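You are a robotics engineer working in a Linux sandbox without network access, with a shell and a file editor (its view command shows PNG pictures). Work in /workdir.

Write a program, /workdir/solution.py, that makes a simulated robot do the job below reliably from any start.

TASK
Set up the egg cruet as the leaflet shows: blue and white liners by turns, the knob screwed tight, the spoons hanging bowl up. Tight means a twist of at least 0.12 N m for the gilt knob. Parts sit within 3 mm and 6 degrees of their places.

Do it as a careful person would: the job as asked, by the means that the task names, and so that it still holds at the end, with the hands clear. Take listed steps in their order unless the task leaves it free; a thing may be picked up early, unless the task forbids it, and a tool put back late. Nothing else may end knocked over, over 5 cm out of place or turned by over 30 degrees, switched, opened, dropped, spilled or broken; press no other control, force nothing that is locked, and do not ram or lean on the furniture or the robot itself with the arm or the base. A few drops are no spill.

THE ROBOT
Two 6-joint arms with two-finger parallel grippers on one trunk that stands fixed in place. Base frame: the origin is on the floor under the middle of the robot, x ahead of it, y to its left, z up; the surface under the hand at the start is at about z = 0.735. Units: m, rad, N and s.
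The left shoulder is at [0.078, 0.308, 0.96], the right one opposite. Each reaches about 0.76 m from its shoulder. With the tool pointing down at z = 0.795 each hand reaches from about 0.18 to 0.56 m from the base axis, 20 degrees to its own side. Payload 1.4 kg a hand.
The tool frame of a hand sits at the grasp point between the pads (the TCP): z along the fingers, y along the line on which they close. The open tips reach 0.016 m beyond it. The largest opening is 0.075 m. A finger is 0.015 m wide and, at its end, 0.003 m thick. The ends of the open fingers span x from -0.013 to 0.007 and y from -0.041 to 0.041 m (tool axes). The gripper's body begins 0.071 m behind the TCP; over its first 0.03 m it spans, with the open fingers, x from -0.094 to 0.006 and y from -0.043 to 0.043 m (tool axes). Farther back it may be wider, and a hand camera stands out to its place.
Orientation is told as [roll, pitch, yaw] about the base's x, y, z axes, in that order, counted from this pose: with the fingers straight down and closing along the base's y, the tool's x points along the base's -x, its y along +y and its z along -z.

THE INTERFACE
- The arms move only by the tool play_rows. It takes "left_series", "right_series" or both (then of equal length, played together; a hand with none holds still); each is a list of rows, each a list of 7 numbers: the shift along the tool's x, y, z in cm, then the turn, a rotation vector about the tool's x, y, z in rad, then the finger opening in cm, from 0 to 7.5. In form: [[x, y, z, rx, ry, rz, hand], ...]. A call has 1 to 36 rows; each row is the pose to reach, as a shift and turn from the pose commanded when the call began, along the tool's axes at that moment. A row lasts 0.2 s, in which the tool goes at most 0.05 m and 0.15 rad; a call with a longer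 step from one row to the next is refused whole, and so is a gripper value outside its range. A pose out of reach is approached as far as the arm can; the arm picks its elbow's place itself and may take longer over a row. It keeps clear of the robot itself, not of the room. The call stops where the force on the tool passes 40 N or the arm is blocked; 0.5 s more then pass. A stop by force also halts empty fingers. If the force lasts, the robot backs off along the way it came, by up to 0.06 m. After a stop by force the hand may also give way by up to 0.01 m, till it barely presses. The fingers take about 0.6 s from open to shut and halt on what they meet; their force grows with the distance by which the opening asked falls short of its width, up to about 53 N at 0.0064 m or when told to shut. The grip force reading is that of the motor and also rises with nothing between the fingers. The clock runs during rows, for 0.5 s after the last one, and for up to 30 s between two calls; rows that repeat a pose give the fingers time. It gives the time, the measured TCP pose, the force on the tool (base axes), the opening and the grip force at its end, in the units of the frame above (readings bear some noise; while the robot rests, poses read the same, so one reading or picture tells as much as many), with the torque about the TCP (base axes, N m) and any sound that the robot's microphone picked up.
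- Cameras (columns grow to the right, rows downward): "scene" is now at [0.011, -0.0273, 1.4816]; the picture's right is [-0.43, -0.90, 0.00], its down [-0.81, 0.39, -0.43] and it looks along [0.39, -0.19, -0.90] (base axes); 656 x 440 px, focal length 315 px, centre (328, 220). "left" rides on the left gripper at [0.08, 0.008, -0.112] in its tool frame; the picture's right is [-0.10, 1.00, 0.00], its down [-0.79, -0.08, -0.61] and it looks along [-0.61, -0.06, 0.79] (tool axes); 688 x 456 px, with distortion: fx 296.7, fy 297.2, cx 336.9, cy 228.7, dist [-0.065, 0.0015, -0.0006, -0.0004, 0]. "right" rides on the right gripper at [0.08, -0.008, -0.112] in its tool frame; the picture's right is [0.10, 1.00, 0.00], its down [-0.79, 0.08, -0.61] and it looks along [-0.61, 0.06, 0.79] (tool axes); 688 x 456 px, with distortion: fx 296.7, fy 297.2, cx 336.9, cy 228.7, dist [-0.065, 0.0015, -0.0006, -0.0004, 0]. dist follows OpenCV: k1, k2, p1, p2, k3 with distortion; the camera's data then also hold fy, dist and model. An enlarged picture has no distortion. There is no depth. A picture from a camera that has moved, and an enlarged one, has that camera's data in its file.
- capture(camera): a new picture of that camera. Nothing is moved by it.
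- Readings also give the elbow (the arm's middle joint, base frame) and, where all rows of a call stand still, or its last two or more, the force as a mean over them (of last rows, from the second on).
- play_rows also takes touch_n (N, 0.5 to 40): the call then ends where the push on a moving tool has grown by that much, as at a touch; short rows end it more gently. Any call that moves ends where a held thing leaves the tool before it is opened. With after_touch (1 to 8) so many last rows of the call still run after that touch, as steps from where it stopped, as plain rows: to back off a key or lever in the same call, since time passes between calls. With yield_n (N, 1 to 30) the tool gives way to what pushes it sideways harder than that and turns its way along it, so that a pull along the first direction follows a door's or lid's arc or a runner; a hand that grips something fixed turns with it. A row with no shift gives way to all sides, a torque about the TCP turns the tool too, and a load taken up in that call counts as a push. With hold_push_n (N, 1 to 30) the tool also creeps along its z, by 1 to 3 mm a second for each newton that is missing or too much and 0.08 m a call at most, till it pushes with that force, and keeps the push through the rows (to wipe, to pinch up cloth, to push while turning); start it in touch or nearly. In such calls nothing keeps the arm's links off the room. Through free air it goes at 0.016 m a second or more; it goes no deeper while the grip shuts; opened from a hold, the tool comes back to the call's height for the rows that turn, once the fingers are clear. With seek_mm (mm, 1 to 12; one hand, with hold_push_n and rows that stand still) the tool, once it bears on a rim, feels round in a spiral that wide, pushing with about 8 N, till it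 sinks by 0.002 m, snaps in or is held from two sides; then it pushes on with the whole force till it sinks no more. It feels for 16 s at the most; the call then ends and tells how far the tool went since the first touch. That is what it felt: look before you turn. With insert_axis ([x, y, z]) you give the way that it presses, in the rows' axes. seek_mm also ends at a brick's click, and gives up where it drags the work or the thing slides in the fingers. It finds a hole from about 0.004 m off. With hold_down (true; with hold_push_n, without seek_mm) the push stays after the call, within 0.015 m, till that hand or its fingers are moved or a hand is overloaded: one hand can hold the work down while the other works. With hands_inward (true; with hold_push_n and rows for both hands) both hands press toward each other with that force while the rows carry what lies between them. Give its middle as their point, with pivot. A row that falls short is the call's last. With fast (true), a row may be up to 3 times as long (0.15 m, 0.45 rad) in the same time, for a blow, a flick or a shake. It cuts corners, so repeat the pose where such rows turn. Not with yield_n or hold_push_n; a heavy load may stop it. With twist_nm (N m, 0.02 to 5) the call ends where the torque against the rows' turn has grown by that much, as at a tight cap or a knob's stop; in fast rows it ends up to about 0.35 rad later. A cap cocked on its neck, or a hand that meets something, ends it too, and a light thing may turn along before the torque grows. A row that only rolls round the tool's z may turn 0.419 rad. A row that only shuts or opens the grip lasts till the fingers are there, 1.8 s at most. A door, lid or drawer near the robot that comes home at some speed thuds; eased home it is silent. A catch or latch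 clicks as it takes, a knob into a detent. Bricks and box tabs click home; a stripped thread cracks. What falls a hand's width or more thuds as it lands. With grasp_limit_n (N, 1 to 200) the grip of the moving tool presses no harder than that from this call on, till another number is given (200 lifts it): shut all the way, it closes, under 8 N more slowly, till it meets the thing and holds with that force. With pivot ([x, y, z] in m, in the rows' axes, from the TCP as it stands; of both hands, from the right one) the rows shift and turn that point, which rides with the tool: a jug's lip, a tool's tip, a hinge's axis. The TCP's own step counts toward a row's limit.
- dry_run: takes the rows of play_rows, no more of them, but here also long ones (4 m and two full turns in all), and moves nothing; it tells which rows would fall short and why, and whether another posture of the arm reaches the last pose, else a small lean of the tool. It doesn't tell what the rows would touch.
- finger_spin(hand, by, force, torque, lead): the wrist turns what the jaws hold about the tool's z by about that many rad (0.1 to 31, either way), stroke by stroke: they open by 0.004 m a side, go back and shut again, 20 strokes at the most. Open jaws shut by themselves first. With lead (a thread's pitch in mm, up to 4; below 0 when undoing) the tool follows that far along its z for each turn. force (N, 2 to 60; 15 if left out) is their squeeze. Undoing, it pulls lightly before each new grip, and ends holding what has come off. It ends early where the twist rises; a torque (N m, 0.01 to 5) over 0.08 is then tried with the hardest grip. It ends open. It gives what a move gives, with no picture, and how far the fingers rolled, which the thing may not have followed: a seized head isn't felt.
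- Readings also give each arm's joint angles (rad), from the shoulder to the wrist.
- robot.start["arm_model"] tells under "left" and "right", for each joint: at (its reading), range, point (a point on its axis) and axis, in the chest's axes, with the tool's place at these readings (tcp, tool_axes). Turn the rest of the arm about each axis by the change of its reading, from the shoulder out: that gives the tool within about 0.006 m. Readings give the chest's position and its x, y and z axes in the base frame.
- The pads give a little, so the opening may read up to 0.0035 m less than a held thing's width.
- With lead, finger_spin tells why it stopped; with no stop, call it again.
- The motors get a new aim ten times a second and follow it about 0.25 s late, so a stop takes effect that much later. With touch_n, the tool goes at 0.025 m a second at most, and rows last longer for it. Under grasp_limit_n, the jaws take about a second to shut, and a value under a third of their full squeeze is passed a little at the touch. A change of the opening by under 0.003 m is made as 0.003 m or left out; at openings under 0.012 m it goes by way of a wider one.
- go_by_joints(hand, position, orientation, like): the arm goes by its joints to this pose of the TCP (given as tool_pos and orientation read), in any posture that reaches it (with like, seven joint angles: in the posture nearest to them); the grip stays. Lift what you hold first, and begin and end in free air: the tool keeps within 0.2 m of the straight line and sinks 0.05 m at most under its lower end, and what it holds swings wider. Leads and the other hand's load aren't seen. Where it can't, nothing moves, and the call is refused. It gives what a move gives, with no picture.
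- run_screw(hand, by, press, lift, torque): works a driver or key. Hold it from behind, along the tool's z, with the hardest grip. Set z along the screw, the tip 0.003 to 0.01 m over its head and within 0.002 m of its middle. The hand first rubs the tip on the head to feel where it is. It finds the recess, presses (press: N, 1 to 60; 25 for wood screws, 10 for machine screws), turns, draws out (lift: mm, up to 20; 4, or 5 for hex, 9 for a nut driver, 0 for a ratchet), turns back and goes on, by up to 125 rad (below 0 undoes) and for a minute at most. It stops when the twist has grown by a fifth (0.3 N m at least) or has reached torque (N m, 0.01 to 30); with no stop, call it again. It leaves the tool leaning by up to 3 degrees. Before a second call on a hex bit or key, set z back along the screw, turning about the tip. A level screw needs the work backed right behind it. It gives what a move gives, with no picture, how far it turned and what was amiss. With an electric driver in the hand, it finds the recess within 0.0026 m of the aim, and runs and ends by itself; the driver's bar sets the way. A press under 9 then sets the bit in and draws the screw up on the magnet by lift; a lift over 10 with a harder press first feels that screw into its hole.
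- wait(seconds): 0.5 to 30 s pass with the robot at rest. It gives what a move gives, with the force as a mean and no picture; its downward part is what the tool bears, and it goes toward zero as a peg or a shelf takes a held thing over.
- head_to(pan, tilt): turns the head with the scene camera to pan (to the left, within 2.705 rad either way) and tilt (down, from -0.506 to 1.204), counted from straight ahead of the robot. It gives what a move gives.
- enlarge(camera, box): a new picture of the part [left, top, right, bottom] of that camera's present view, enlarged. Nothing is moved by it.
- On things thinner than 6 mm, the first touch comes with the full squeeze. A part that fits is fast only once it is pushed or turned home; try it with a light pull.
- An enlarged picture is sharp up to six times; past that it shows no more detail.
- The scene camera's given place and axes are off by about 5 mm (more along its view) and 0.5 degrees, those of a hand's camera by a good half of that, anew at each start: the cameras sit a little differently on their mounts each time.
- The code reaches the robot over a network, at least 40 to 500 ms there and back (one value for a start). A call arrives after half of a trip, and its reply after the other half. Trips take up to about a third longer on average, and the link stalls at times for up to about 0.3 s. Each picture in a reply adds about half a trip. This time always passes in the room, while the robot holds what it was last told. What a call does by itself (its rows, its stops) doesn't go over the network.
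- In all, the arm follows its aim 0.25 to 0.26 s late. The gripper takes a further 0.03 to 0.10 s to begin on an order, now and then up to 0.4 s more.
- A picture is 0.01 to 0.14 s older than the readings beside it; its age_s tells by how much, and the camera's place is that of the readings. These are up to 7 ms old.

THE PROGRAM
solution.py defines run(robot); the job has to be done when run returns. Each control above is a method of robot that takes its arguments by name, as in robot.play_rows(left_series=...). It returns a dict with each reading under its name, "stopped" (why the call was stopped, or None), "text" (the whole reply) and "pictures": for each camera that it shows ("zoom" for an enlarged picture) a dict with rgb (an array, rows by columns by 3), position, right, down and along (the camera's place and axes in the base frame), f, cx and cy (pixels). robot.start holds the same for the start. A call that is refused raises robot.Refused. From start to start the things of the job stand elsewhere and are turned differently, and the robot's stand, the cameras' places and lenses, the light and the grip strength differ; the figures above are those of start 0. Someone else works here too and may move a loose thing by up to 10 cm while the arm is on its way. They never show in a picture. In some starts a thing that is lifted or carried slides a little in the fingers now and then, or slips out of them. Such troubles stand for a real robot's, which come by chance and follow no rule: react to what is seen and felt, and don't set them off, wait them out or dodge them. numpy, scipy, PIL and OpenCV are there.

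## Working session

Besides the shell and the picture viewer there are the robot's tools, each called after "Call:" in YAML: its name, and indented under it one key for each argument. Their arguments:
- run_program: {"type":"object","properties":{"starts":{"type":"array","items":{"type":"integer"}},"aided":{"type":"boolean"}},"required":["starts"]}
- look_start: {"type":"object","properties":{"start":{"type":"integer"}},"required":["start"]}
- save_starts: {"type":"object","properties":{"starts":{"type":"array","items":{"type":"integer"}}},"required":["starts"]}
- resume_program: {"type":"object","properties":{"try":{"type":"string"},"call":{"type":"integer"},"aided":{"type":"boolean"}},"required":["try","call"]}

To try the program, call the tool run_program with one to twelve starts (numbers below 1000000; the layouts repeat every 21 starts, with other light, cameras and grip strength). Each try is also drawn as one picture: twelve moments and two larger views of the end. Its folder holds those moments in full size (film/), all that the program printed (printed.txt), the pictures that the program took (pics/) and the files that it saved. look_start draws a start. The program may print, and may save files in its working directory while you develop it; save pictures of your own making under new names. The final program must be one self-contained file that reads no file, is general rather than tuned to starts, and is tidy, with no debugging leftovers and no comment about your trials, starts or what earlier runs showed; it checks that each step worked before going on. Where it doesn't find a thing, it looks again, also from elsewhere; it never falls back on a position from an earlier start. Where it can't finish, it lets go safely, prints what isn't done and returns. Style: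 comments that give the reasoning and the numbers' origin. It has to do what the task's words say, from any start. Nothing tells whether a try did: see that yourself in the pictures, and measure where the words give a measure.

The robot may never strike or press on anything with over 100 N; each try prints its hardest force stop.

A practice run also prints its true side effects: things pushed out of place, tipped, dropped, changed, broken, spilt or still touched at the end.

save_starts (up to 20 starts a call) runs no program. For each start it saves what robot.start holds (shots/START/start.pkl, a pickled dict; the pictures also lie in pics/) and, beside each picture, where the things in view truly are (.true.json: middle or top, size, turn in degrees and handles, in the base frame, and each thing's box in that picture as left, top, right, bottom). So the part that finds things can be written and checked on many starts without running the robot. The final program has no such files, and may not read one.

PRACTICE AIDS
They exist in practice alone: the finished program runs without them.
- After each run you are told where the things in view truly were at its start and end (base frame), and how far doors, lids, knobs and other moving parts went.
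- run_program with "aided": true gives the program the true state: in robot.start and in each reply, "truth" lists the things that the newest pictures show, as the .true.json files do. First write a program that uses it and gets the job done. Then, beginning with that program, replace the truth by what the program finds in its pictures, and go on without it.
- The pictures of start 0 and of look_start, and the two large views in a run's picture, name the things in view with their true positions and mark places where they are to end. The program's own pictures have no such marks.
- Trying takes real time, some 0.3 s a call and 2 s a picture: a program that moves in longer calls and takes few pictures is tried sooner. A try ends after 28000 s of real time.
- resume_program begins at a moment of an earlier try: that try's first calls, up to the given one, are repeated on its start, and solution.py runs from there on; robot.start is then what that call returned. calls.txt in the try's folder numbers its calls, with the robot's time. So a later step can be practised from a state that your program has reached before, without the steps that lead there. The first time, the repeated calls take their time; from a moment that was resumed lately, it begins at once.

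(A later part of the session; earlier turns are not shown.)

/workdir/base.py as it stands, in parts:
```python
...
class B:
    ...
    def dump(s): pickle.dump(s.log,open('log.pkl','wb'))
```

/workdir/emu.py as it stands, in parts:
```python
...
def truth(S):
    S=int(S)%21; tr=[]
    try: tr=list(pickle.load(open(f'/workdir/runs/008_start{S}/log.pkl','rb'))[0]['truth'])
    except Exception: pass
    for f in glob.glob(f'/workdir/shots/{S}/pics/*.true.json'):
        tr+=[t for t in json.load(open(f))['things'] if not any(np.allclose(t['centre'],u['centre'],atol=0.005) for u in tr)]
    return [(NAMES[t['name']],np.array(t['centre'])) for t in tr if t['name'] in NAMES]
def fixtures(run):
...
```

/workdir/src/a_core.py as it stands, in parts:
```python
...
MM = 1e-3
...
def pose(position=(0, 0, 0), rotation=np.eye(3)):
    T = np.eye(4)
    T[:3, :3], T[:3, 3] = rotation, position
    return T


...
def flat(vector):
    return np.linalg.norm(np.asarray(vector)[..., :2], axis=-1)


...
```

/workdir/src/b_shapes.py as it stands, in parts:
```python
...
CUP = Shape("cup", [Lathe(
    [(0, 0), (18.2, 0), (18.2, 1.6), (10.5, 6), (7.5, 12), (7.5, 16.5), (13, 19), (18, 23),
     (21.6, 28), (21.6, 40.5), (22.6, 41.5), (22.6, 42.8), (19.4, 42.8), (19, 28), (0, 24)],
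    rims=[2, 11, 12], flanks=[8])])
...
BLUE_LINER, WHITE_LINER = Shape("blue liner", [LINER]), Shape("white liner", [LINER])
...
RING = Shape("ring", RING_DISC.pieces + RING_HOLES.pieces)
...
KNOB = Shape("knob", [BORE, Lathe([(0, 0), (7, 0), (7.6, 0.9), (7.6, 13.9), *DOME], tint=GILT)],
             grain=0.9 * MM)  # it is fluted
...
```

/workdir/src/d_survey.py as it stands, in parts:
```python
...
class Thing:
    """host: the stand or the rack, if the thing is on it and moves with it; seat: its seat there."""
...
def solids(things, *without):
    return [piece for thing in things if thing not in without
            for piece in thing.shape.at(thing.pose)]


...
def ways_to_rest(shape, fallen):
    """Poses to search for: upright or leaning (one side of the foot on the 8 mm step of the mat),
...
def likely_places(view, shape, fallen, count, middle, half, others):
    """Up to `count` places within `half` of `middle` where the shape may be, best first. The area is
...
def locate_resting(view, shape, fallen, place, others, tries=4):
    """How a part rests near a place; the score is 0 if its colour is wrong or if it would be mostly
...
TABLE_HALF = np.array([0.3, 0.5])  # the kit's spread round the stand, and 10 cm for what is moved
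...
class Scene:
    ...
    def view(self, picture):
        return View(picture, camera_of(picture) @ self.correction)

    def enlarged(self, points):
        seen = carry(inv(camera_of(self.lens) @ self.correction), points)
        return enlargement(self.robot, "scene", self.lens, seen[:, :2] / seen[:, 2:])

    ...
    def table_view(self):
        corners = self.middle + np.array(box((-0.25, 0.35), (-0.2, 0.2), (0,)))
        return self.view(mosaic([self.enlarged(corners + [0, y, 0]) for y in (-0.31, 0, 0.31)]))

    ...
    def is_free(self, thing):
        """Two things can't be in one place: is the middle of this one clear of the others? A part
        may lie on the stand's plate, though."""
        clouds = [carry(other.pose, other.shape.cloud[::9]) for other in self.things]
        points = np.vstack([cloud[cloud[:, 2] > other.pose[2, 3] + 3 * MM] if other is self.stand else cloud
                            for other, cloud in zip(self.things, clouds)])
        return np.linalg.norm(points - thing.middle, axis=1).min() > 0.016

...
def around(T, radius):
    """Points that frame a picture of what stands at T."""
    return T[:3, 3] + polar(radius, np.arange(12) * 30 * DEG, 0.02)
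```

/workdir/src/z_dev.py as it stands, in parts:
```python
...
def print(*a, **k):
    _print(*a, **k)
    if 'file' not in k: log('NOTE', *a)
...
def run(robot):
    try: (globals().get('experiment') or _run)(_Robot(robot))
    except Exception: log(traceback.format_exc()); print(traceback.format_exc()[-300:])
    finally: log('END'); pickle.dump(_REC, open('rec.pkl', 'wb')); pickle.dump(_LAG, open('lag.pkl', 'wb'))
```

```bash
cd /workdir; sed -n 1,260p src/g_job.py
```

```text
# ---------------------------------------------------------------- the job

def parking_pose(arm):
    """Beside its own shoulder, where the arm hides nothing of the table from the head."""
    return pose([0.12, 0.53 * arm.way, 0.97], leaning(1.3 * arm.way, 0.1))


class Job:
    PATIENCE = 8  # troubles in a row after which the job is given up

    def __init__(self, robot):
        self.robot, self.scene = robot, Scene(robot)
        self.arms = [Arm(robot, side) for side in ("left", "right")]
        self.planner = Planner(self.scene, self.arms)
        self.troubles, self.tight = 0, False

    # ------------------------------------------------------------ seeing from the hand
    # The hand's place is sure to a few mm only. So each picture is also searched for the stand or the
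    # rack. That gives `drift`, which takes poses from the scene to where this hand sees them.

    def hiding(self, arm, drift, *without):
        return arm.solids + [(solid, drift @ T) for solid, T in solids(self.scene.things, *without)]

    def sight_host(self, arm, view, host, window, others=()):
        """The drift of the stand or the rack, with all that is on it."""
        shape, rest = self.scene.whole(host)
        tilt = min(0.07, 4 * window)
        guesses = host.pose @ spun(np.arange(-int(tilt / 0.03), int(tilt / 0.03) + 1) * 0.03)
        match = locate(view, shape, guesses, (window, window, 0.6 * window), doubt(window / 2, tilt),
                       rest + arm.solids + list(others))
        if match.score < LIKELY:
            raise Trouble(f"the {arm.side} hand can't make out the {host.shape.name}")
        return match.pose @ inv(host.pose)

    def sight_loose(self, arm, thing):
        """Where a part seems to be from the hand that hovers over it. The head has placed it to a
        cm. A spoon is too thin to tell its distance, so its tip is placed by the rack."""
        shape = thing.shape
        view = arm.look(carry(thing.pose, shape.cloud[::20]), 0.05 if thing.host else 0.025)
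        drift, window, spread = np.eye(4), (0.018, 0.018, 0.012), doubt(0.008, 0.04)
        if thing.host:
            drift = self.sight_host(arm, view, thing.host, 0.015)
            window, spread = [3 * MM] * 3, doubt(1 * MM, [0.03, 0.03, 0.15])
        elif thing.inspected:
            window, spread = (0.012, 0.012, 0.005), doubt(3 * MM, 0.04)
        match = locate_part(view, shape, [drift @ thing.pose], window, spread, self.hiding(arm, drift, thing))
        if match.score < LIKELY:
            self.scene.things.remove(thing)
            raise Trouble(f"the {shape.name} is not where it was")
        return match.pose

    def sight_load(self, arm, own, side=None):
        """How the part sits in the fingers, by the hand's own sight and perhaps one from the side. The
        pads keep it centred, but it may slide along them or swing about their middle; a wide search
        has to match clearly better to be believed."""
        shape, T = arm.load.shape, arm.tool @ arm.load.pose
        axes, pad = arm.tool[:3, :3], carry(arm.tool, PAD)
        tight = doubt([1.5 * MM, 0.7 * MM, 1.5 * MM], [0.02, 0.05, 0.03], axes, T[:3, 3] - pad)
        loose = doubt([4 * MM, 1 * MM, 4 * MM], [0.03, 0.1, 0.05], axes, T[:3, 3] - pad)
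        firm = fit([own], shape, T, 2 * MM, T, tight)
        swings = [swung(T, pad, a * DEG * axes[:, 1]) for a in range(-24, 25, 2 if shape is SPOON else 4)]
        slid = locate_part(own[0], shape, swings, [8 * MM] * 3, loose, own[1])
        match = slid if slid.score > firm.score + 0.08 else firm
        if match.score < 0.25:
            raise Trouble(f"the {shape.name} can't be made out in the fingers")
        if side:
            both = fit_across(own, side, shape, match.pose, loose)
            match = both if both.score > 0.17 else match  # a finger may be in the way
        arm.load.pose = inv(arm.tool) @ match.pose

    def look_at_stand(self, arm, shape, T, others=()):
        """A picture of a part at T and of the stand round about it, and the stand's drift."""
        marks = carry(self.scene.stand.pose, polar(0.09, np.arange(12) * 30 * DEG))
        view = arm.look(np.vstack([marks[flat(marks - T[:3, 3]) < 0.11], carry(T, shape.cloud[::20])]), 0.015)
        return view, self.sight_host(arm, view, self.scene.stand, 0.008, shape.at(T) + list(others))

    def sight_ring(self, arm, drift, others):
        """The seated ring has a mm or so and some degrees of play. Gives its pose as the hand sees it."""
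        ring, spoons = self.scene.seated(RING)[0], self.scene.seated(SPOON)
        view = arm.look(carry(drift @ ring.pose, RING.cloud[::20]), 0.005)
        match = locate_seated_ring(view, drift @ ring.pose, [Thing(SPOON, drift @ spoon.pose) for spoon in spoons],
                                   self.hiding(arm, drift, ring, *spoons) + others)
        if match.score < LIKELY:
            raise Trouble(f"the {arm.side} hand can't make out the ring")
        return match.pose

    def sight_seat(self, arm, helper, goal):
        """Looks at the held part and its seat together, and gives `goal` as this hand sees it. The
        helper's picture is tied to this hand's by the stand, and then by the ring's middle."""
        shape, T, side = arm.load.shape, arm.tool @ arm.load.pose, None
        view, drift = self.look_at_stand(arm, shape, T)
        by_ring = shape in (KNOB, SPOON)
        ring = self.sight_ring(arm, drift, shape.at(T)) if by_ring else None
        if helper:
            seen = self.look_at_stand(helper, shape, T, arm.solids)[1]
            tie = drift @ inv(seen)
            if by_ring:
                seen = tie @ self.sight_ring(helper, seen, shape.at(T) + arm.solids)
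                tie = shifted(tie, (ring - seen)[:3, 3])
            closer = helper.look(carry(inv(tie) @ T, shape.cloud[::20]), 0.01)
            closer.camera = tie @ closer.camera
            side = closer, self.hiding(arm, drift) + helper.solids
        self.sight_load(arm, (view, self.hiding(arm, drift)), side)
        goal = drift @ goal
        if shape is SPOON:
            self.scene.turn_ring(inv(drift) @ ring)
            holes = carry(ring, [place[:3, 3] + 5 * MM * UP for place in HOLE_PLACES])
            return shifted(goal, min(holes - carry(goal, mouth(shape)), key=flat))
        return goal

    # ------------------------------------------------------------ finding the hand by the stand

    def viewpoints(self, arm, middle, slants, distances):
        """Tool poses, clear of all things, from which the camera sees `middle` at these slants from
        the upright, between or beyond the fingertips."""
        poses = []
        for heading, pitch, slant, far in product(np.arange(24) * 15 * DEG, range(0, 51, 10), slants, distances):
            if 8 < slant - pitch < 38:
                R = leaning(heading, pitch * DEG)
                eye = middle + far * polar(-np.sin(slant * DEG), heading, np.cos(slant * DEG))
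                poses.append(pose(eye - R @ arm.mount[:3, 3], R))
        poses = np.array(poses)
        q, reserve = arm.chain.inverse(poses)
        poses = poses[(reserve > 0.01) & (np.abs(q[:, 5]) < 2) & (poses[:, 2, 3] > self.scene.middle[2] + 0.09)]
        return poses[self.planner.terrain_for(arm).room(poses, hand_cloud(75)) > 0.027]

    def varied_viewpoints(self, arm, middle, count, by_posture=False):
        """Places of the camera, or postures, as unlike as may be; the highest comes first, since the
        hand's place may still be unsure."""
        poses = self.viewpoints(arm, middle, (35, 45, 55), (0.27, 0.31, 0.35))
        traits = unit((poses @ arm.mount)[:, :3, 3] - middle)
        if by_posture:
            traits = arm.chain.inverse(poses)[0] * [1, 1, 1, 1, 1, 0.4]
        chosen = list(np.argsort(poses[:, 2, 3])[-1:])
        while len(chosen) < min(count, len(poses)):
            chosen.append(np.argmax(np.linalg.norm(traits[:, None] - traits[chosen], axis=2).min(1)))
        return poses[chosen]

    def can_share(self, arm, helper, goal, depth):
        """Asks the robot whether the helper can go to its goal, and the arm then sink by `depth` beside
        it with a cm to spare."""
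        way = helper.route(goal, self.planner.terrain_for(helper))
        way = way[np.linspace(0, len(way) - 1, 16).astype(int)]
        nearer = 0.01 * unit((goal - arm.tool)[:3, 3] * [1, 1, 0])
        work = arm.chain.inverse([shifted(arm.aimed, nearer + z * UP) for z in np.linspace(0.02, -depth, 6)])[0]
        reply = self.robot.dry_run(**{arm.side + "_series": arm.rows([*[arm.aim] * len(way), *work]),
                                      helper.side + "_series": helper.rows([*way, *[way[-1]] * len(work)])})
        return "fall short" not in reply["text"]

    def call_helper(self, arm, depth):
        """Brings the other hand, on its own side of this one, to where its camera sees the held part
        across this hand's line of sight. Gives that arm, or None if there is no such place."""
        helper, T = self.arms[arm is self.arms[0]], arm.tool @ arm.load.pose
        helper.opening, middle = 0.075, carry(T, 0.5 * arm.load.shape.middle)
        poses = self.viewpoints(helper, middle, (50, 60, 70), (0.28, 0.31, 0.35, 0.39, 0.43, 0.48))
        wrist, elbow = carry(arm.tool, WRIST), np.array(arm.reply[arm.side + "_elbow"])
        limb = cKDTree(np.vstack([along(arm.tool[:3, 3], wrist, 0.02), along(wrist, elbow, 0.02)]))
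        wrists = (poses @ pose(WRIST))[:, :3, 3]
        gaps = limb.query(np.linspace(poses[:, :3, 3], wrists, 8))[0].min(0)
        sights = (poses @ helper.mount)[:, :3, 3] - middle
        across = np.abs(unit(sights) @ arm.tool[:3, 1])
        merit = across / np.linalg.norm(sights, axis=1) ** 0.5
        merit *= (across > 0.35) & ((wrists - wrist)[:, 1] * helper.way > 0.15) & (gaps > 0.135)
        while merit.any():
            best = np.argmax(merit)
            with suppress(Trouble):
                if self.can_share(arm, helper, poses[best], depth):
                    break
            merit *= gaps > gaps[best] + 0.01
        else:
            return None
        helper.travel(poses[best], self.planner.terrain_for(helper))
        return helper

    def calibrate(self, arm):
        """Looks at the stand from several sides. The same pictures show the fingertips, which tell
        where the camera sits on the hand."""
        stand, views = self.scene.stand, []
        marks = carry(stand.pose, polar(0.078, np.arange(3) * 120 * DEG, 0.02))
        for goal in self.varied_viewpoints(arm, stand.pose[:3, 3] + 0.02 * UP, 4, by_posture=True):
            arm.travel(goal, self.planner.terrain())
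            tips = carry(arm.tool, box((-0.02, 0.01), (-0.045, 0.045), (0.016,)))
            window = 0.02 if views else 0.04
            views.append(arm.look(np.vstack([around(stand.pose, 0.105), tips]), window))
            arm.calibrate(carry(self.sight_host(arm, views[-1], stand, window), marks), marks)
        if not views:
            raise Trouble(f"the {arm.side} hand can't get a view of the stand")
        for view in views:
            view.camera = arm.mount
        lines, shifts = finger_lines(arm.width), lattice(1.5 * MM, 9 * MM, 9 * MM, 10 * MM)
        scores = sum(view.scan(lines, np.eye(4), shifts, 1.5 * MM) for view in views)
        fingers = fit([(view, []) for view in views], lines, pose(shifts[np.argmax(scores)]),
                      2 * MM, np.eye(4), doubt(4 * MM, 0.002))
        arm.seen_tcp = carry(inv(arm.mount), fingers.pose[:3, 3])
        arm.calibrate()

    def inspect(self, knob):
        """The head can't tell how the small knob rests, so a hand looks at it from three sides."""
        arm, sights = self.arms[int(knob.middle[1] < 0)], []
        arm.opening = 0.075
        for goal in self.varied_viewpoints(arm, knob.middle, 3):
            arm.travel(goal, self.planner.terrain())
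            sights.append((arm.look(carry(knob.pose, KNOB.cloud[::20]), 0.03), self.hiding(arm, np.eye(4), knob)))
        match = locate_knob(sights, knob.pose) if sights else None
        if not match or match.score < LIKELY:
            self.scene.things.remove(knob)
            raise Trouble("the knob is not where it was")
        knob.pose, knob.score, knob.inspected = match.pose, 0.0, True

    def look_round(self):
        """Searches with the hands' cameras, from several sides, for what the head does not find."""
        missing = self.scene.missing()
        for arm in self.arms:
            arm.opening = 0.075
            for middle in self.scene.middle + [[0.08, 0.27 * arm.way, 0], [0.05, 0, 0]]:
                for goal in self.varied_viewpoints(arm, middle, 3):
                    arm.travel(goal, self.planner.terrain())
                    view = arm.look(around(pose(middle), 0.2))
                    self.scene.search(view, arm.look, middle, (0.2, 0.2), arm.solids)
                    self.scene.search(view, arm.look, self.scene.stand.pose[:3, 3], (0.1, 0.1), arm.solids)
                    if self.scene.missing() != missing:
                        return
            self.park(arm)

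    # ------------------------------------------------------------ taking and setting down

    def take(self, plan):
        """Hovers, looks, comes down, grips and lifts the part clear."""
        arm, thing, shape, handling = plan.arm, plan.thing, plan.thing.shape, HANDLING[plan.thing.shape]
        depth = self.planner.place_of(thing).entry
        arm.opening = max(handling.widths) + JAW_PLAY
        arm.travel(shifted(thing.pose @ plan.grip, HOVER * UP), self.planner.terrain())
        seen = self.sight_loose(arm, thing)
        grasp = aligned(seen, thing.pose) @ plan.grip
        arm.sink(shifted(grasp, 0.5 * HOVER * UP))
        if arm.lower(grasp) > 6 * MM:
            raise Trouble(f"the fingers met something on their way down to the {shape.name}")
        arm.jaws(0, grasp_limit_n=handling.squeeze)
        self.scene.things.remove(thing)
        if not any(0.5 * width < arm.width < width + 4 * MM for width in handling.widths):
            raise Trouble(f"the {shape.name} is not between the fingers")
        held = inv(arm.tool) @ seen
        if shape is SPOON and arm.width < 7 * MM:  # the bowl has turned into line with the pads
            held = held @ spun(wrap(np.arctan2(held[1, 1], held[1, 0]), np.pi))[0]
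        held[1, 3] -= carry(held @ plan.grip, PAD)[1]  # the jaws have centred it
        arm.load, arm.load_width = Thing(shape, held), arm.width
        arm.rise(depth + 0.02, 0.005)

    def best_goal(self, arm, places):
        """The place and the part's pose there that suit the hand best as it now holds the part."""
        options = []
        for place in places:
            goals = place.pose @ TURNS
            costs = HANDLING[arm.load.shape].setting[0] + pose_costs(
                arm, arm.width, goals @ inv(arm.load.pose), place.entry, self.planner.terrain_at(place.pose), 0)
            options += [(cost, place, goal) for cost, goal in zip(costs, goals) if np.isfinite(cost)]
        return min(options, key=lambda option: option[0])[1:] if options else (None, None)
```

```bash
cd /workdir; sed -n 260,500p src/g_job.py; cat src/z_dev.py
```

```text
    def line_up(self, arm, helper, place, goal, aside):
        """Brings the part to 4 mm over the seat's mouth, by two looks at both of them; `aside` shifts
        it along the line of sight. Gives the tool's pose with the part seated."""
        for gap in (10 * MM, 6 * MM):
            target = self.sight_seat(arm, helper, goal)
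            target = shifted(target, aside * unit((target - arm.tool @ arm.mount)[:3, 3] * [1, 1, 0]))
            tool = target @ inv(arm.load.pose)
            if np.linalg.norm(difference(tool, arm.tool)[3:]) > 12 * DEG:
                raise Trouble(f"the {arm.load.shape.name} has turned in the fingers")
            arm.sink(shifted(tool, (place.entry + gap) * UP), 0.003)
        for gap in (5 * MM, 4 * MM):  # the joints' friction leaves a miss that they can read
            if flat((arm.tool @ arm.load.pose - target)[:3, 3]) > 0.8 * MM:
                arm.sink(shifted(tool, (place.entry + gap) * UP), 0.003)
        return tool

    def insert(self, arm, helper, place, goal, aside):
        """One try to bring the part home, and 1.5 mm beyond so that it bears. A spoon first goes in by
        10 mm only, and the cameras make sure that its stem is in the hole. At the end it is led to
        where the hole belongs, which draws the ring back if that has turned."""
        tool, depth = self.line_up(arm, helper, place, goal, aside), min(place.entry, 20 * MM)
        if arm.load.shape is SPOON:
            if arm.lower(shifted(tool, (place.entry - 10 * MM) * UP)) > 6 * MM:
                return False
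            target = self.sight_seat(arm, helper, goal)
            if flat(carry(inv(arm.tool @ arm.load.pose) @ target, mouth(SPOON))) > 4 * MM:
                return False
            tool = target @ inv(arm.load.pose)
        home = arm.lower(shifted(tool, -1.5 * MM * UP)) - 1.5 * MM < max(0.5 * depth, 4 * MM)
        if home and arm.load.shape is SPOON and abs(self.scene.play) > 2 * DEG:
            back = self.scene.stand.pose @ place.seat.place - self.scene.pose_on(place.seat)
            arm.sink(shifted(tool, 1.3 * back[:3, 3]), 0.002)
        return home

    def seat(self, arm, places):
        """Sets the held part on one of the seats and sees that it sits. The knob and the spoons fit too
        closely for one camera, and any part that has missed its seat gets the second one too."""
        shape, (place, goal) = arm.load.shape, self.best_goal(arm, places)
        if place is None:
            raise Trouble(f"the {shape.name} is held so that it can't be brought to its place")
        above, self.scene.last_seat = shifted(goal, (place.entry + 0.018) * UP), place.seat
        arm.travel(above @ inv(arm.load.pose), self.planner.terrain())
        helper = None
        for k, aside in enumerate(np.array([0, 0, 2.5, -2.5]) * MM):  # pictures tell distance worst
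            if not helper and (k or shape in (KNOB, SPOON)):
                helper = self.call_helper(arm, place.entry + 0.02)
            if self.insert(arm, helper, place, goal, aside):
                break
            arm.rise((above - arm.tool @ arm.load.pose)[2, 3])
        else:
            raise Trouble(f"the {shape.name} does not go onto its seat")
        self.let_go(arm)
        view, drift = self.look_at_stand(arm, shape, goal)
        if shape is SPOON:
            self.scene.turn_ring(inv(drift) @ self.sight_ring(arm, drift, shape.at(drift @ goal)))
        match = locate_seated(view, shape, drift @ aligned(self.scene.pose_on(place.seat), goal),
                              self.hiding(arm, drift))
        if match.score < 0.3 or not self.scene.enter(place.seat, inv(drift) @ match.pose):
            raise Trouble(f"the {shape.name} does not sit as it should")

    def put_down(self, arm, places=()):
        """Sets the held part on the mat, where the next survey finds it. If it can't be laid flat, it
        is set down as slanted as the hand allows."""
        place, goal = self.best_goal(arm, places)
        for tilt in np.array([90, 70, 50, 30]) * DEG:
            if place is None:
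                place, goal = self.best_goal(arm, self.planner.spare_places(arm.load.shape, tilt))
        if place is None:
            raise Trouble(f"the {arm.load.shape.name} can't be put down anywhere")
        arm.travel(shifted(goal @ inv(arm.load.pose), 0.025 * UP), self.planner.terrain())
        with suppress(Trouble):  # if it can't be made out, the mat is still felt
            view = arm.look(carry(arm.tool @ arm.load.pose, arm.load.shape.cloud[::20]), 0.015)
            self.sight_load(arm, (view, arm.solids))
        arm.lower(shifted(goal @ inv(arm.load.pose), -3 * MM * UP))
        self.let_go(arm)

    def let_go(self, arm):
        arm.load = None
        arm.jaws(max(arm.width + JAW_PLAY, arm.opening))
        arm.rise(HOVER)

    def move_a_part(self, seats):
        """A part that a trouble has left in a hand gets one more try, and is then taken anew."""
        for arm in self.arms:
            if arm.load:
                seats = [seat for seat in seats if seat.shape is arm.load.shape]
                return self.seat(arm, self.planner.places(seats)) if self.troubles < 2 else self.put_down(arm)
        for knob in self.scene.loose(KNOB):
            if seats[0].shape is KNOB and not knob.inspected:
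                return self.inspect(knob)
        plan = self.planner.next_move(seats, 0.3 * max(self.troubles - 1, 0))
        self.take(plan)
        (self.seat if plan.place.seat else self.put_down)(plan.arm, [plan.place])

    # ------------------------------------------------------------ screwing

    def grip_knob(self, arm, knob, grip):
        """Looks how high the knob is now and takes hold of it, so lightly that the pads slip at little
        over 0.1 N m. Gives its pose as the hand sees it."""
        view, drift = self.look_at_stand(arm, KNOB, knob.pose)
        match = locate_on_post(view, drift @ knob.pose, self.hiding(arm, drift, knob))
        if match.score > LIKELY:
            knob.pose = shifted(knob.pose, (inv(drift) @ match.pose - knob.pose)[2, 3] * UP)
        if arm.lower(drift @ knob.pose @ grip) > 6 * MM:
            raise Trouble("the fingers met something on their way down to the knob")
        arm.jaws(0, grasp_limit_n=12)
        if arm.width < 0.7 * KNOB_WIDTH:
            self.scene.things.remove(knob)
            raise Trouble("the knob is not on the post")
        return drift @ knob.pose

    def draw_tight(self, arm, axis, grip):
        """Turns on in steps of 7 degrees; the grip limits the twist by slipping, and gets firmer only
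        while that is too small. 0.12 N m are asked for. The joints' friction adds up to 0.07 to the
        reading and now and then more, so two readings in a row have to show enough."""
        squeeze, enough = 22, 0
        for k in range(6):
            arm.jaws(0, grasp_limit_n=squeeze)
            arm.swing(axis, grip, -7 * DEG * (k + np.array([0.5, 1])))
            twist = self.robot.wait(seconds=1)[arm.side + "_torque"][2]
            enough = enough + 1 if twist > 0.19 else 0
            if enough == 2:
                return True
            squeeze += 5 * (0.08 < twist < 0.24)
        return False

    def tighten(self):
        """Runs the knob down its six turns (6 mm) of thread, stroke by stroke, and draws it tight where
        the twist rises. Higher up such a rise is the wrist's friction or a crossed thread."""
        knob = self.scene.seated(KNOB)[0]
        arm, grip, sweep = self.planner.stroke(knob)
        arm.opening = KNOB_WIDTH + JAW_PLAY
        arm.travel(shifted(knob.pose @ grip, HOVER * UP), self.planner.terrain())
        met, turned, depths = False, 0.0, []
        while turned < 9 * 2 * np.pi and not self.tight:
            axis = self.grip_knob(arm, knob, grip)
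            depths.append((self.scene.pose_on(knob.seat) - knob.pose)[2, 3])
            if np.median(depths[-3:]) > 3 * MM and (met or turned > 7 * 2 * np.pi):
                met, self.tight = False, self.draw_tight(arm, axis, grip)
            else:
                met = bool(arm.swing(axis, grip, np.linspace(0, -sweep, 30), twist_nm=0.1))
            angle = wrap(yaw_of(inv(axis) @ arm.tool @ inv(grip)) + np.pi / 2) - np.pi / 2
            turned += max(-angle, 1.0)
            arm.jaws(KNOB_WIDTH + JAW_PLAY)
            if not self.tight:
                arm.swing(axis, grip, np.linspace(angle, 0, 30))
        arm.rise(HOVER)
        if not self.tight:
            raise Trouble("the knob does not get tight")

    # ------------------------------------------------------------ the whole

    def park(self, arm):
        """Gets the hand out of the head's sight. After a trouble it first comes straight up and clear."""
        if np.linalg.norm(difference(arm.aimed, parking_pose(arm))) < 0.15:
            return
        if self.troubles and arm.load:
            points = carry(arm.tool @ arm.load.pose, arm.load.shape.cloud)
            arm.rise(self.planner.terrain().depth(points) + 0.02)
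        elif self.troubles:
            self.let_go(arm)
        arm.travel(parking_pose(arm), self.planner.terrain_for(arm))

    def park_both(self):
        """The arm that came last leaves first; if it can't, the other one makes way."""
        earlier, later = sorted(self.arms, key=lambda arm: arm.came_at)
        with suppress(Trouble):
            self.park(later)
        self.park(earlier)
        self.park(later)

    def persist(self, action, done, limit=30):
        """Repeats the action, each time after a fresh look over the table, until it is done."""
        lost = False
        for _ in range(limit):
            try:
                if lost:
                    lost = False
                    self.look_round()
                self.park_both()
                if self.scene.rack:
                    self.scene.in_hand = [arm.load.shape for arm in self.arms if arm.load]
                    self.scene.survey()
                if done():
                    return
                action()
                self.troubles = 0
            except (Trouble, self.robot.Refused) as trouble:
                self.troubles, lost = self.troubles + 1, isinstance(trouble, NotFound)
                if self.troubles >= self.PATIENCE:
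                    raise
                print(f"Trying again: {trouble}.")
        raise Trouble("it does not get any further")

    def fill(self, seats):
        self.persist(lambda: self.move_a_part(self.scene.open_seats(seats)),
                     lambda: not self.scene.open_seats(seats))

    def screw_on(self, seats):
        """Should the knob come off its thread, it is set on again."""
        self.persist(lambda: self.move_a_part(seats) if self.scene.open_seats(seats) else self.tighten(),
                     lambda: self.tight)

    def prepare(self):
        self.persist(self.scene.find_fixtures, lambda: self.scene.rack)
        for arm in self.arms:
            self.persist(lambda: self.calibrate(arm), lambda: arm.seen_tcp is not None)

    def give_up(self, reason):
        """Puts down what is held, clears the hands away and tells what is left to do."""
        for arm in self.arms:
            with suppress(Trouble, self.robot.Refused):
                if arm.load:
                    self.put_down(arm)
            with suppress(Trouble, self.robot.Refused):
                self.park(arm)
        left = Counter(seat.shape.name for seat in self.scene.open_seats(SEATS))
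        print(f"Not finished: {reason}.")
        print("Not in place:", ", ".join(f"{count} x {name}" for name, count in left.items()) or "nothing")
        if not self.tight:
            print("The knob is not screwed tight.")

    def run(self):
        cups, liners, ring, knob, spoons = STEPS
        try:
            self.prepare()
            for seats in (cups, liners, ring):
                self.fill(seats)
            self.screw_on(knob)
            self.fill(spoons)
        except (Trouble, self.robot.Refused) as trouble:
            self.give_up(trouble)
        else:
            print("The cruet is set up.")


def run(robot):
    Job(robot).run()


# ================================================================ development only
import pickle, time, traceback
np.set_printoptions(precision=4, suppress=True, linewidth=170)
_LOG = open('log.txt', 'w'); _REC = []; _STATE = dict(depth=0, n=0, t0=time.time(), job=None)
def log(*a): print('[%3d %5.0f]' % (_STATE['n'], time.time() - _STATE['t0']), *a, file=_LOG, flush=True)
def ptxt(T): return '%s t%.1f y%.0f' % ((T[:3, 3] * 1000).round(1), tilt_of(T) / DEG, yaw_of(T) / DEG)
def dtxt(A, B): d = difference(A, B); return '%s %s' % ((d[:3] * 1000).round(1), (d[3:] / DEG).round(1))
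def _registry():
    out = {}
    for name in ('STAND', 'CUP', 'BLUE_LINER', 'RING', 'KNOB', 'KNOB_HEAD', 'SPOON', 'RACK', 'LEAFLET', 'DECK'):
        for i, (s, _) in enumerate(globals()[name].pieces): out.setdefault(id(s), (name, i))
    for i, (s, _) in enumerate(hand_shape(0).pieces): out[id(s)] = ('hand', i)
    return out
_REG = _registry()
_view_init = View.__init__
def _vi(self, picture, camera): _view_init(self, picture, camera); self.picture = picture
View.__init__ = _vi
_locate_from = locate_from
def locate_from(sights, shape, guesses, window, spread, tries=3):
  m = _locate_from(sights, shape, guesses, window, spread, tries)
  for view, others in sights:
    if view.size[0] < 700 and 'along' in view.picture:
        hand = view.camera[2, 3] < 1.3
        if not hasattr(view, 'jpg'): view.jpg = cv2.imencode('.jpg', view.picture['rgb'], [1, 97, cv2.IMWRITE_JPEG_SAMPLING_FACTOR, cv2.IMWRITE_JPEG_SAMPLING_FACTOR_444])[1]
        _REC.append(dict(n=_STATE['n'], jpg=view.jpg, lens={k: view.picture[k] for k in ('f', 'cx', 'cy')}, camera=view.camera.copy(), name=shape.name, hand=hand,
                         pieces=[(_REG.get(id(s)), T) for s, T in shape.pieces], guesses=np.array(guesses), window=window, spread=spread, tries=tries,
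                         others=[(_REG.get(id(s)), T) for s, T in others], pose=m.pose, score=m.score, tag=_STATE.get('tag')))
        if hand: log('  #%d %s %.2f' % (len(_REC) - 1, shape.name, m.score), dtxt(m.pose, guesses[len(guesses) // 2]))
  return m
def _wrap(cls, name, after=None, before=None):
    f = getattr(cls, name)
    def g(self, *a, **k):
        if before: before(self, *a, **k)
        r = f(self, *a, **k)
        if after: after(self, r, *a, **k)
        return r
    setattr(cls, name, g)
def _moved(tag):
    return lambda s, r, goal, *a, **k: log(' ', tag, s.side[0], 'err', dtxt(s.tool, goal), 'F', s.reply[s.side + '_force'], 'w %.1f' % (s.width * 1000), s.reply['stopped'] or '')
_wrap(Arm, 'sink', _moved('sink')); _wrap(Arm, 'rise', lambda s, r, h, *a: _moved('rise')(s, r, s.aimed)); _wrap(Arm, 'travel', _moved('travel'))
_LAG = []
_wrap(Arm, 'play', lambda s, r, *a, **k: _LAG.append((_STATE['n'], s.side, s.aim, s.lead, s.q, r, s.reply[s.side + '_force'], s.load is not None)))
_wrap(Arm, 'jaws', lambda s, r, *a, **k: log('  jaws', 'w %.1f' % (s.width * 1000), 'f', s.reply[s.side + '_grasp_force'], 'F', s.reply[s.side + '_force']))
_wrap(Job, 'calibrate', lambda s, r, arm: log('CAL', arm.side, (arm.errors[:6] / DEG).round(1), (arm.errors[6:9] * 1000).round(1), (arm.errors[12:15] * 1000).round(1)))
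def _plan(s, p, *a, **k):
    _STATE['tag'] = 'take'
    log('TAKE', p.thing.shape.name, p.arm.side, 'cost %.2f' % p.cost, ptxt(p.thing.pose), 'turn %.0f' % (yaw_of(p.grip @ pose(rotation=FINGERS_DOWN)) / DEG),
        'pitch %.0f' % (np.arccos(-p.grip[2, 2]) / DEG), '->', ptxt(p.place.pose), 'seat' if p.place.seat else 'RELAY')
_wrap(Job, 'take', before=_plan)
_wrap(Job, 'seat', None, lambda s, *a: _STATE.update(tag='seat'))
_wrap(Job, 'put_down', None, lambda s, *a: log('NOTE put down'))
_wrap(Arm, 'lower', lambda s, r, *a, **k: log('LEFT %.1f' % (r * 1000)))
def _load_before(s, arm, *a): _STATE['held'] = arm.tool @ arm.load.pose
_wrap(Job, 'sight_load', lambda s, r, arm, *a: log('  HELD', dtxt(arm.tool @ arm.load.pose, _STATE['held']), 'firm %.2f' % _STATE['firm']), _load_before)
def _lined(s, tool, arm, helper, place, goal, aside): log('  LINED', dtxt(arm.tool @ arm.load.pose, tool @ arm.load.pose), 'target', dtxt(tool @ arm.load.pose, goal))
_wrap(Job, 'line_up', _lined)
_wrap(Job, 'insert', lambda s, r, *a: r or log('NOTE missed'))
def _entered(s, r, seat, T):
    ref = s.pose_on(seat) @ pose(mouth(seat.shape)); log('ENTER' if _STATE['tag'] != 'screw' else '  knob', seat.shape.name, 'ok' if r else 'OFF', dtxt(inv(ref) @ T @ pose(mouth(seat.shape)), np.eye(4)), 'firm %.2f' % _STATE['firm'], 'play %.1f' % (s.play / DEG))
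_wrap(Scene, 'enter', _entered)
_wrap(Scene, 'turn_ring', lambda s, r, T: log('  play %.1f' % (s.play / DEG)))
_wrap(Arm, 'swing', lambda s, r, axis, grip, angles, **k: log('  swing %.0f' % (yaw_of(inv(axis) @ s.tool @ inv(grip)) / DEG), 'F', s.reply[s.side + '_force'], 'T', s.reply[s.side + '_torque'], (r or '')[:18]))
_wrap(Planner, 'stroke', lambda s, r, *a: (_STATE.update(tag='screw'), log('STROKE', r[0].side, 'pitch %.0f sweep %.0f' % (np.arccos(-r[1][2, 2]) / DEG, r[2] / DEG))))
_wrap(Job, 'grip_knob', lambda s, r, arm, knob, grip: log('  knob z %.1f' % (1000 * (knob.pose[2, 3] - s.scene.stand.pose[2, 3]))))
_wrap(Job, 'tighten', lambda s, r: log('NOTE tight z %.1f' % (1000 * (s.scene.seated(KNOB)[0].pose[2, 3] - s.scene.stand.pose[2, 3]))))
_across = fit_across
def fit_across(first, second, shape, T, spread):
    m = _across(first, second, shape, T, spread); v = second[0]
    _REC.append(dict(n=_STATE['n'], jpg=cv2.imencode('.jpg', v.picture['rgb'], [1, 97, cv2.IMWRITE_JPEG_SAMPLING_FACTOR, cv2.IMWRITE_JPEG_SAMPLING_FACTOR_444])[1], lens={k: v.picture[k] for k in ('f', 'cx', 'cy')}, camera=v.camera.copy(), name=shape.name, hand=True,
                     pieces=[(_REG.get(id(s)), P) for s, P in shape.pieces], guesses=np.array([T]), others=[(_REG.get(id(s)), P) for s, P in second[1]], pose=m.pose, score=m.score, tag='across', spread=spread))
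    log('  #%d ACROSS %.2f' % (len(_REC) - 1, m.score), dtxt(m.pose, T)); return m
_wrap(Job, 'inspect', lambda s, r, knob: log('NOTE knob', ptxt(knob.pose)), lambda s, knob: log('TAKE inspect left cost 0 x turn 0 pitch 0'))
_wrap(Job, 'sight_ring', lambda s, r, arm, drift, others: log('  ringyaw', arm.side, '%.1f' % (wrap(yaw_of(inv(drift @ s.scene.stand.pose) @ r), 60 * DEG) / DEG)))
_wrap(Job, 'call_helper', lambda s, r, arm, depth: log('  HELPER', r and 'across %.2f far %.2f' % (abs(unit((r.tool @ r.mount - arm.tool @ arm.load.pose)[:3, 3]) @ arm.tool[:3, 1]), np.linalg.norm((r.tool @ r.mount - arm.tool @ arm.load.pose)[:3, 3]))) or r or log('NOTE no helper'))
_fit = fit
def fit(sights, shape, T, reach, expected, spread):
    m = _fit(sights, shape, T, reach, expected, spread)
    if reach == 2 * MM: _STATE['firm'] = m.score
    return m
_print = print
def print(*a, **k):
    _print(*a, **k)
    if 'file' not in k: log('NOTE', *a)
def _surveyed(s, r):
    log('  stand', ptxt(s.stand.pose)); old = _STATE.get('known', []); _STATE['known'] = list(s.things)
    log('SURVEY missing', {k.name: v for k, v in s.missing().items()}, 'new', '; '.join(t.shape.name + ptxt(t.pose) for t in s.loose(*KIT) if t not in old and (old or t.shape is KNOB or tilt_of(t.pose) > 0.1)))
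_wrap(Scene, 'survey', _surveyed)
class _Robot:
    def __init__(s, r): s.r = r; s.start = r.start; s.Refused = r.Refused
    def __getattr__(s, name):
        def f(**k):
            r = getattr(s.r, name)(**k); _STATE['n'] += name != 'dry_run'; _STATE['reply'] = r
            if name == 'wait': log('NOTE wait', r['left_torque'][2], r['right_torque'][2])
            if r.get('truth'): _STATE['truth'] = r['truth']
            extra = [l for l in r['text'].split('\n') if any(w in l.lower() for w in ('sound', 'heard', 'short', 'slip', 'left the', 'touch', 'stop', 'sank', 'felt'))]
            if extra: log('   TEXT', name, extra)
            return r
        return f
_run = run
def run(robot):
    try: (globals().get('experiment') or _run)(_Robot(robot))
    except Exception: log(traceback.format_exc()); print(traceback.format_exc()[-300:])
    finally: log('END'); pickle.dump(_REC, open('rec.pkl', 'wb')); pickle.dump(_LAG, open('lag.pkl', 'wb'))
```

```bash
cd /workdir; ls runs | tail -15; ls runs/025_start0 runs/025_start0/film; ls runs/025_start0/pics | wc -l; df -h . | tail -1
```

```text
022_start14
022_start3
022_start4
023_start12
023_start14
023_start3
023_start4
024_start12
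024_start14
024_start3
024_start4
025_start0
025_start1
025_start2
025_start5
runs/025_start0:
calls.txt
film
film.png
lag.pkl
log.txt
pics
printed.txt
rec.pkl
solution.py

runs/025_start0/film:
00_0s.png
01_47s.png
02_92s.png
03_167s.png
04_239s.png
05_380s.png
06_522s.png
07_766s.png
08_908s.png
09_1125s.png
10_1319s.png
11_1630s.png
784
/dev/vda        252G  5.0G   77G   7% /
```

View /workdir/runs/025_start0/film.png

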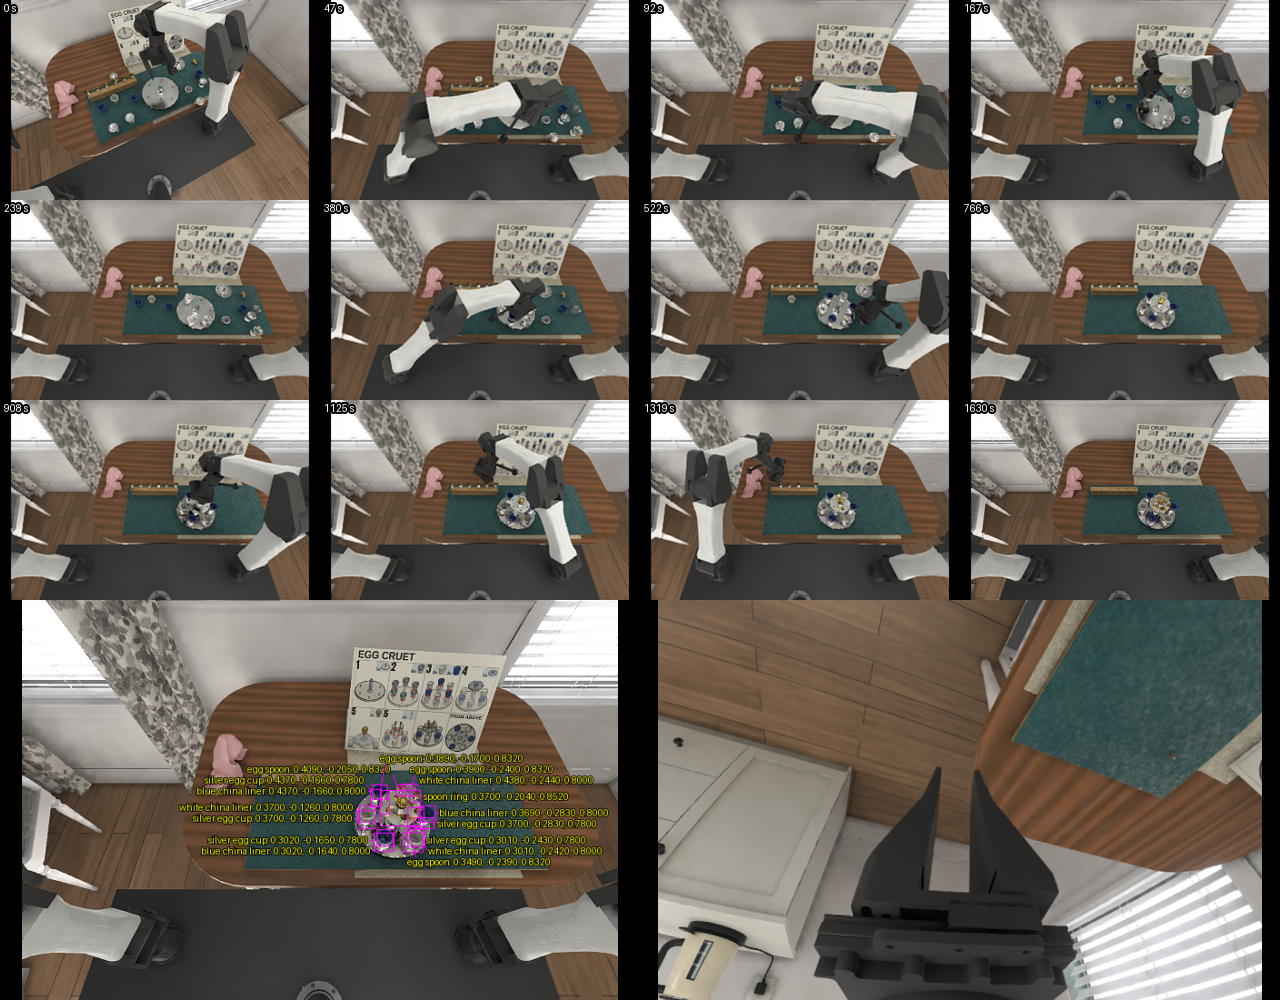

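```bash
cd /workdir; ls runs/025_start0/pics | tail -6; ls runs/025_start5/pics | tail -4; python - <<'E'
import cv2,glob,numpy as np
ims=[]
for r in ('025_start0','025_start5'):
    f=sorted(glob.glob(f'runs/{r}/pics/*zoom*.png'),key=lambda f:int(f.split('/')[-1].split('_')[0]))
    ims.append(cv2.imread(f[-1])); print(f[-1])
cv2.imwrite('pics/r.png',np.hstack(ims))
E
cat runs/025_start0/printed.txt | head -30
```

```text
876_zoom.json
876_zoom.png
877_zoom.json
877_zoom.png
878_zoom.json
878_zoom.png
903_zoom.json
903_zoom.png
904_zoom.json
904_zoom.png
runs/025_start0/pics/878_zoom.png
runs/025_start5/pics/904_zoom.png
Trying again: the cup is not where it was.
solution.py:2037: RuntimeWarning: invalid value encountered in arccos
  'pitch %.0f' % (np.arccos(-p.grip[2, 2]) / DEG), '->', ptxt(p.place.pose), 'seat' if p.place.seat else 'RELAY')
The cruet is set up.
```

View /workdir/pics/r.png

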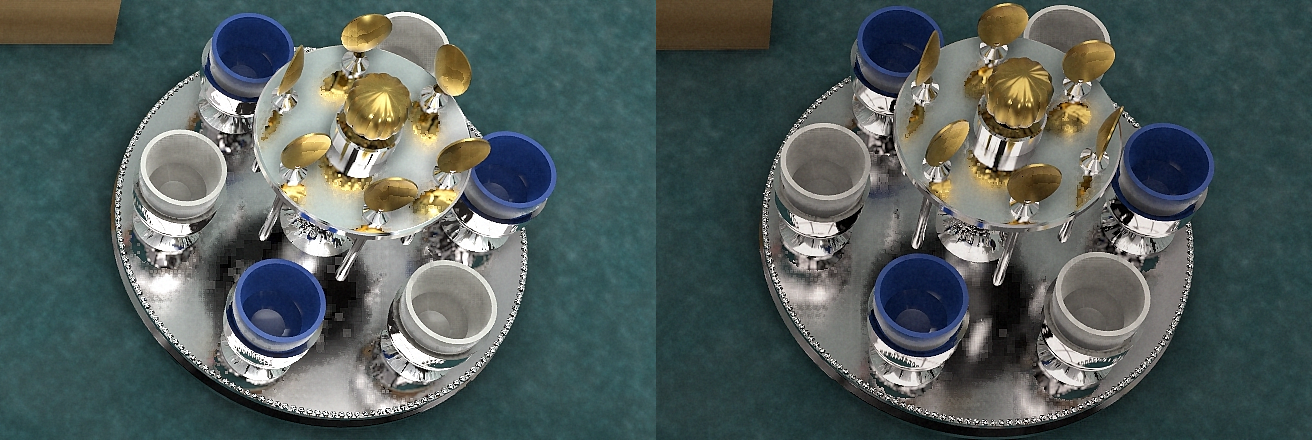

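```bash
cd /workdir; cat dev.py; ls -d runs/008* | tr '\n' ' '; ls /tmp/fx_* | wc -l; cat runs/025_start*/last; cat > t30.py <<'E'
"""Dataset of candidate matches (true and false) with their close views."""
from emu import *
def cands(run):
    sc=fixtures(run); tr=truth(run.split('start')[1]); table=sc.table_view(); hiding=solids(sc.things); out=[]
    mid=sc.middle+[0.05,0,-3*MM]
    for shape,count in ((CUP,16),(WHITE_LINER,10),(BLUE_LINER,6),(RING,5),(KNOB,4)):
        for fallen in (False,True):
            if not ways_to_rest(shape,fallen): continue
            places=likely_places(table,shape,fallen,count if not fallen else count//2+2,mid,TABLE_HALF,hiding)
            extra=[np.r_[c[:2],mid[2]] for sh,c in tr if sh is shape and not fallen and not any(flat(p-c)<0.012 for p in places)]
            for rank,place in enumerate(list(places)+extra):
                pic=sc.enlarged(around(pose(place),0.07)); v=sc.view(pic)
                m=locate_resting(v,shape,fallen,place,hiding); t=Thing(shape,m.pose)
                d=[(flat(t.middle-c),sh) for sh,c in tr]; dist,sh=min(d,key=lambda x:x[0])
                label='true' if dist<0.012 and sh is shape and not fallen else 'other' if dist<0.03 else 'false'
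                out.append(dict(run=run,shape=shape.name,fallen=fallen,rank=rank if rank<len(places) else 99,place=place,pose=m.pose,score=m.score,label=label,free=sc.is_free(t),dist=dist))
    return out
if __name__=='__main__':
    from multiprocessing import Pool
    cv2.setNumThreads(1)
    runs=[d.split('/')[-1] for a in sys.argv[1:] for d in sorted(glob.glob('/workdir/runs/%s*'%a))]
    R=sum(Pool(2).map(cands,runs,1),[]); pickle.dump(R,open('/tmp/cands.pkl','wb')); print(len(R))
E
export OMP_NUM_THREADS=1 OPENBLAS_NUM_THREADS=1; time python t30.py 008 025
```

```text
import glob,pickle,json,time,sys
for f in sorted(glob.glob('/workdir/src/[a-x]_*.py')): exec(compile(open(f).read(),f,'exec'))
from vis import grid,loadpic
np.set_printoptions(precision=4,suppress=True,linewidth=170)
def draw(view,items,im=None,k=1,col=(255,0,0),others=()):
    if im is None:
        im=np.clip(view.layers[...,:3],0,255).astype(np.uint8)
        if k!=1: im=cv2.resize(im,None,fx=k,fy=k,interpolation=cv2.INTER_CUBIC)
        im=np.ascontiguousarray(im)
    for shape,T in items:
        P,N,t=view.outline(shape,T,others)
        for p in (view.pixels(carry(T,P))+0.5)*k-0.5: cv2.circle(im,(int(round(p[0]*16)),int(round(p[1]*16))),12,col,-1,cv2.LINE_AA,4)
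    return im
def crop(view,im,P,half,k=1,out=300):
    p=(view.pixels(P)+0.5)*k; h=int(half*view.pixels_per_metre(P)*k)
    return cv2.resize(cv2.getRectSubPix(im,(2*h,2*h),(float(p[0]),float(p[1]))),(out,out),interpolation=cv2.INTER_AREA if 2*h>out else cv2.INTER_CUBIC)
def ptxt(T): return '%s tilt %.1f yaw %.1f'%((T[:3,3]*1000).round(1),tilt_of(T)/DEG,yaw_of(T)/DEG)
runs/008_start0 runs/008_start1 runs/008_start11 runs/008_start12 runs/008_start14 runs/008_start16 runs/008_start17 runs/008_start19 runs/008_start2 runs/008_start3 runs/008_start5 runs/008_start7 16
57
1077
real	4m7.345s
user	7m53.280s
sys	0m1.492s
```

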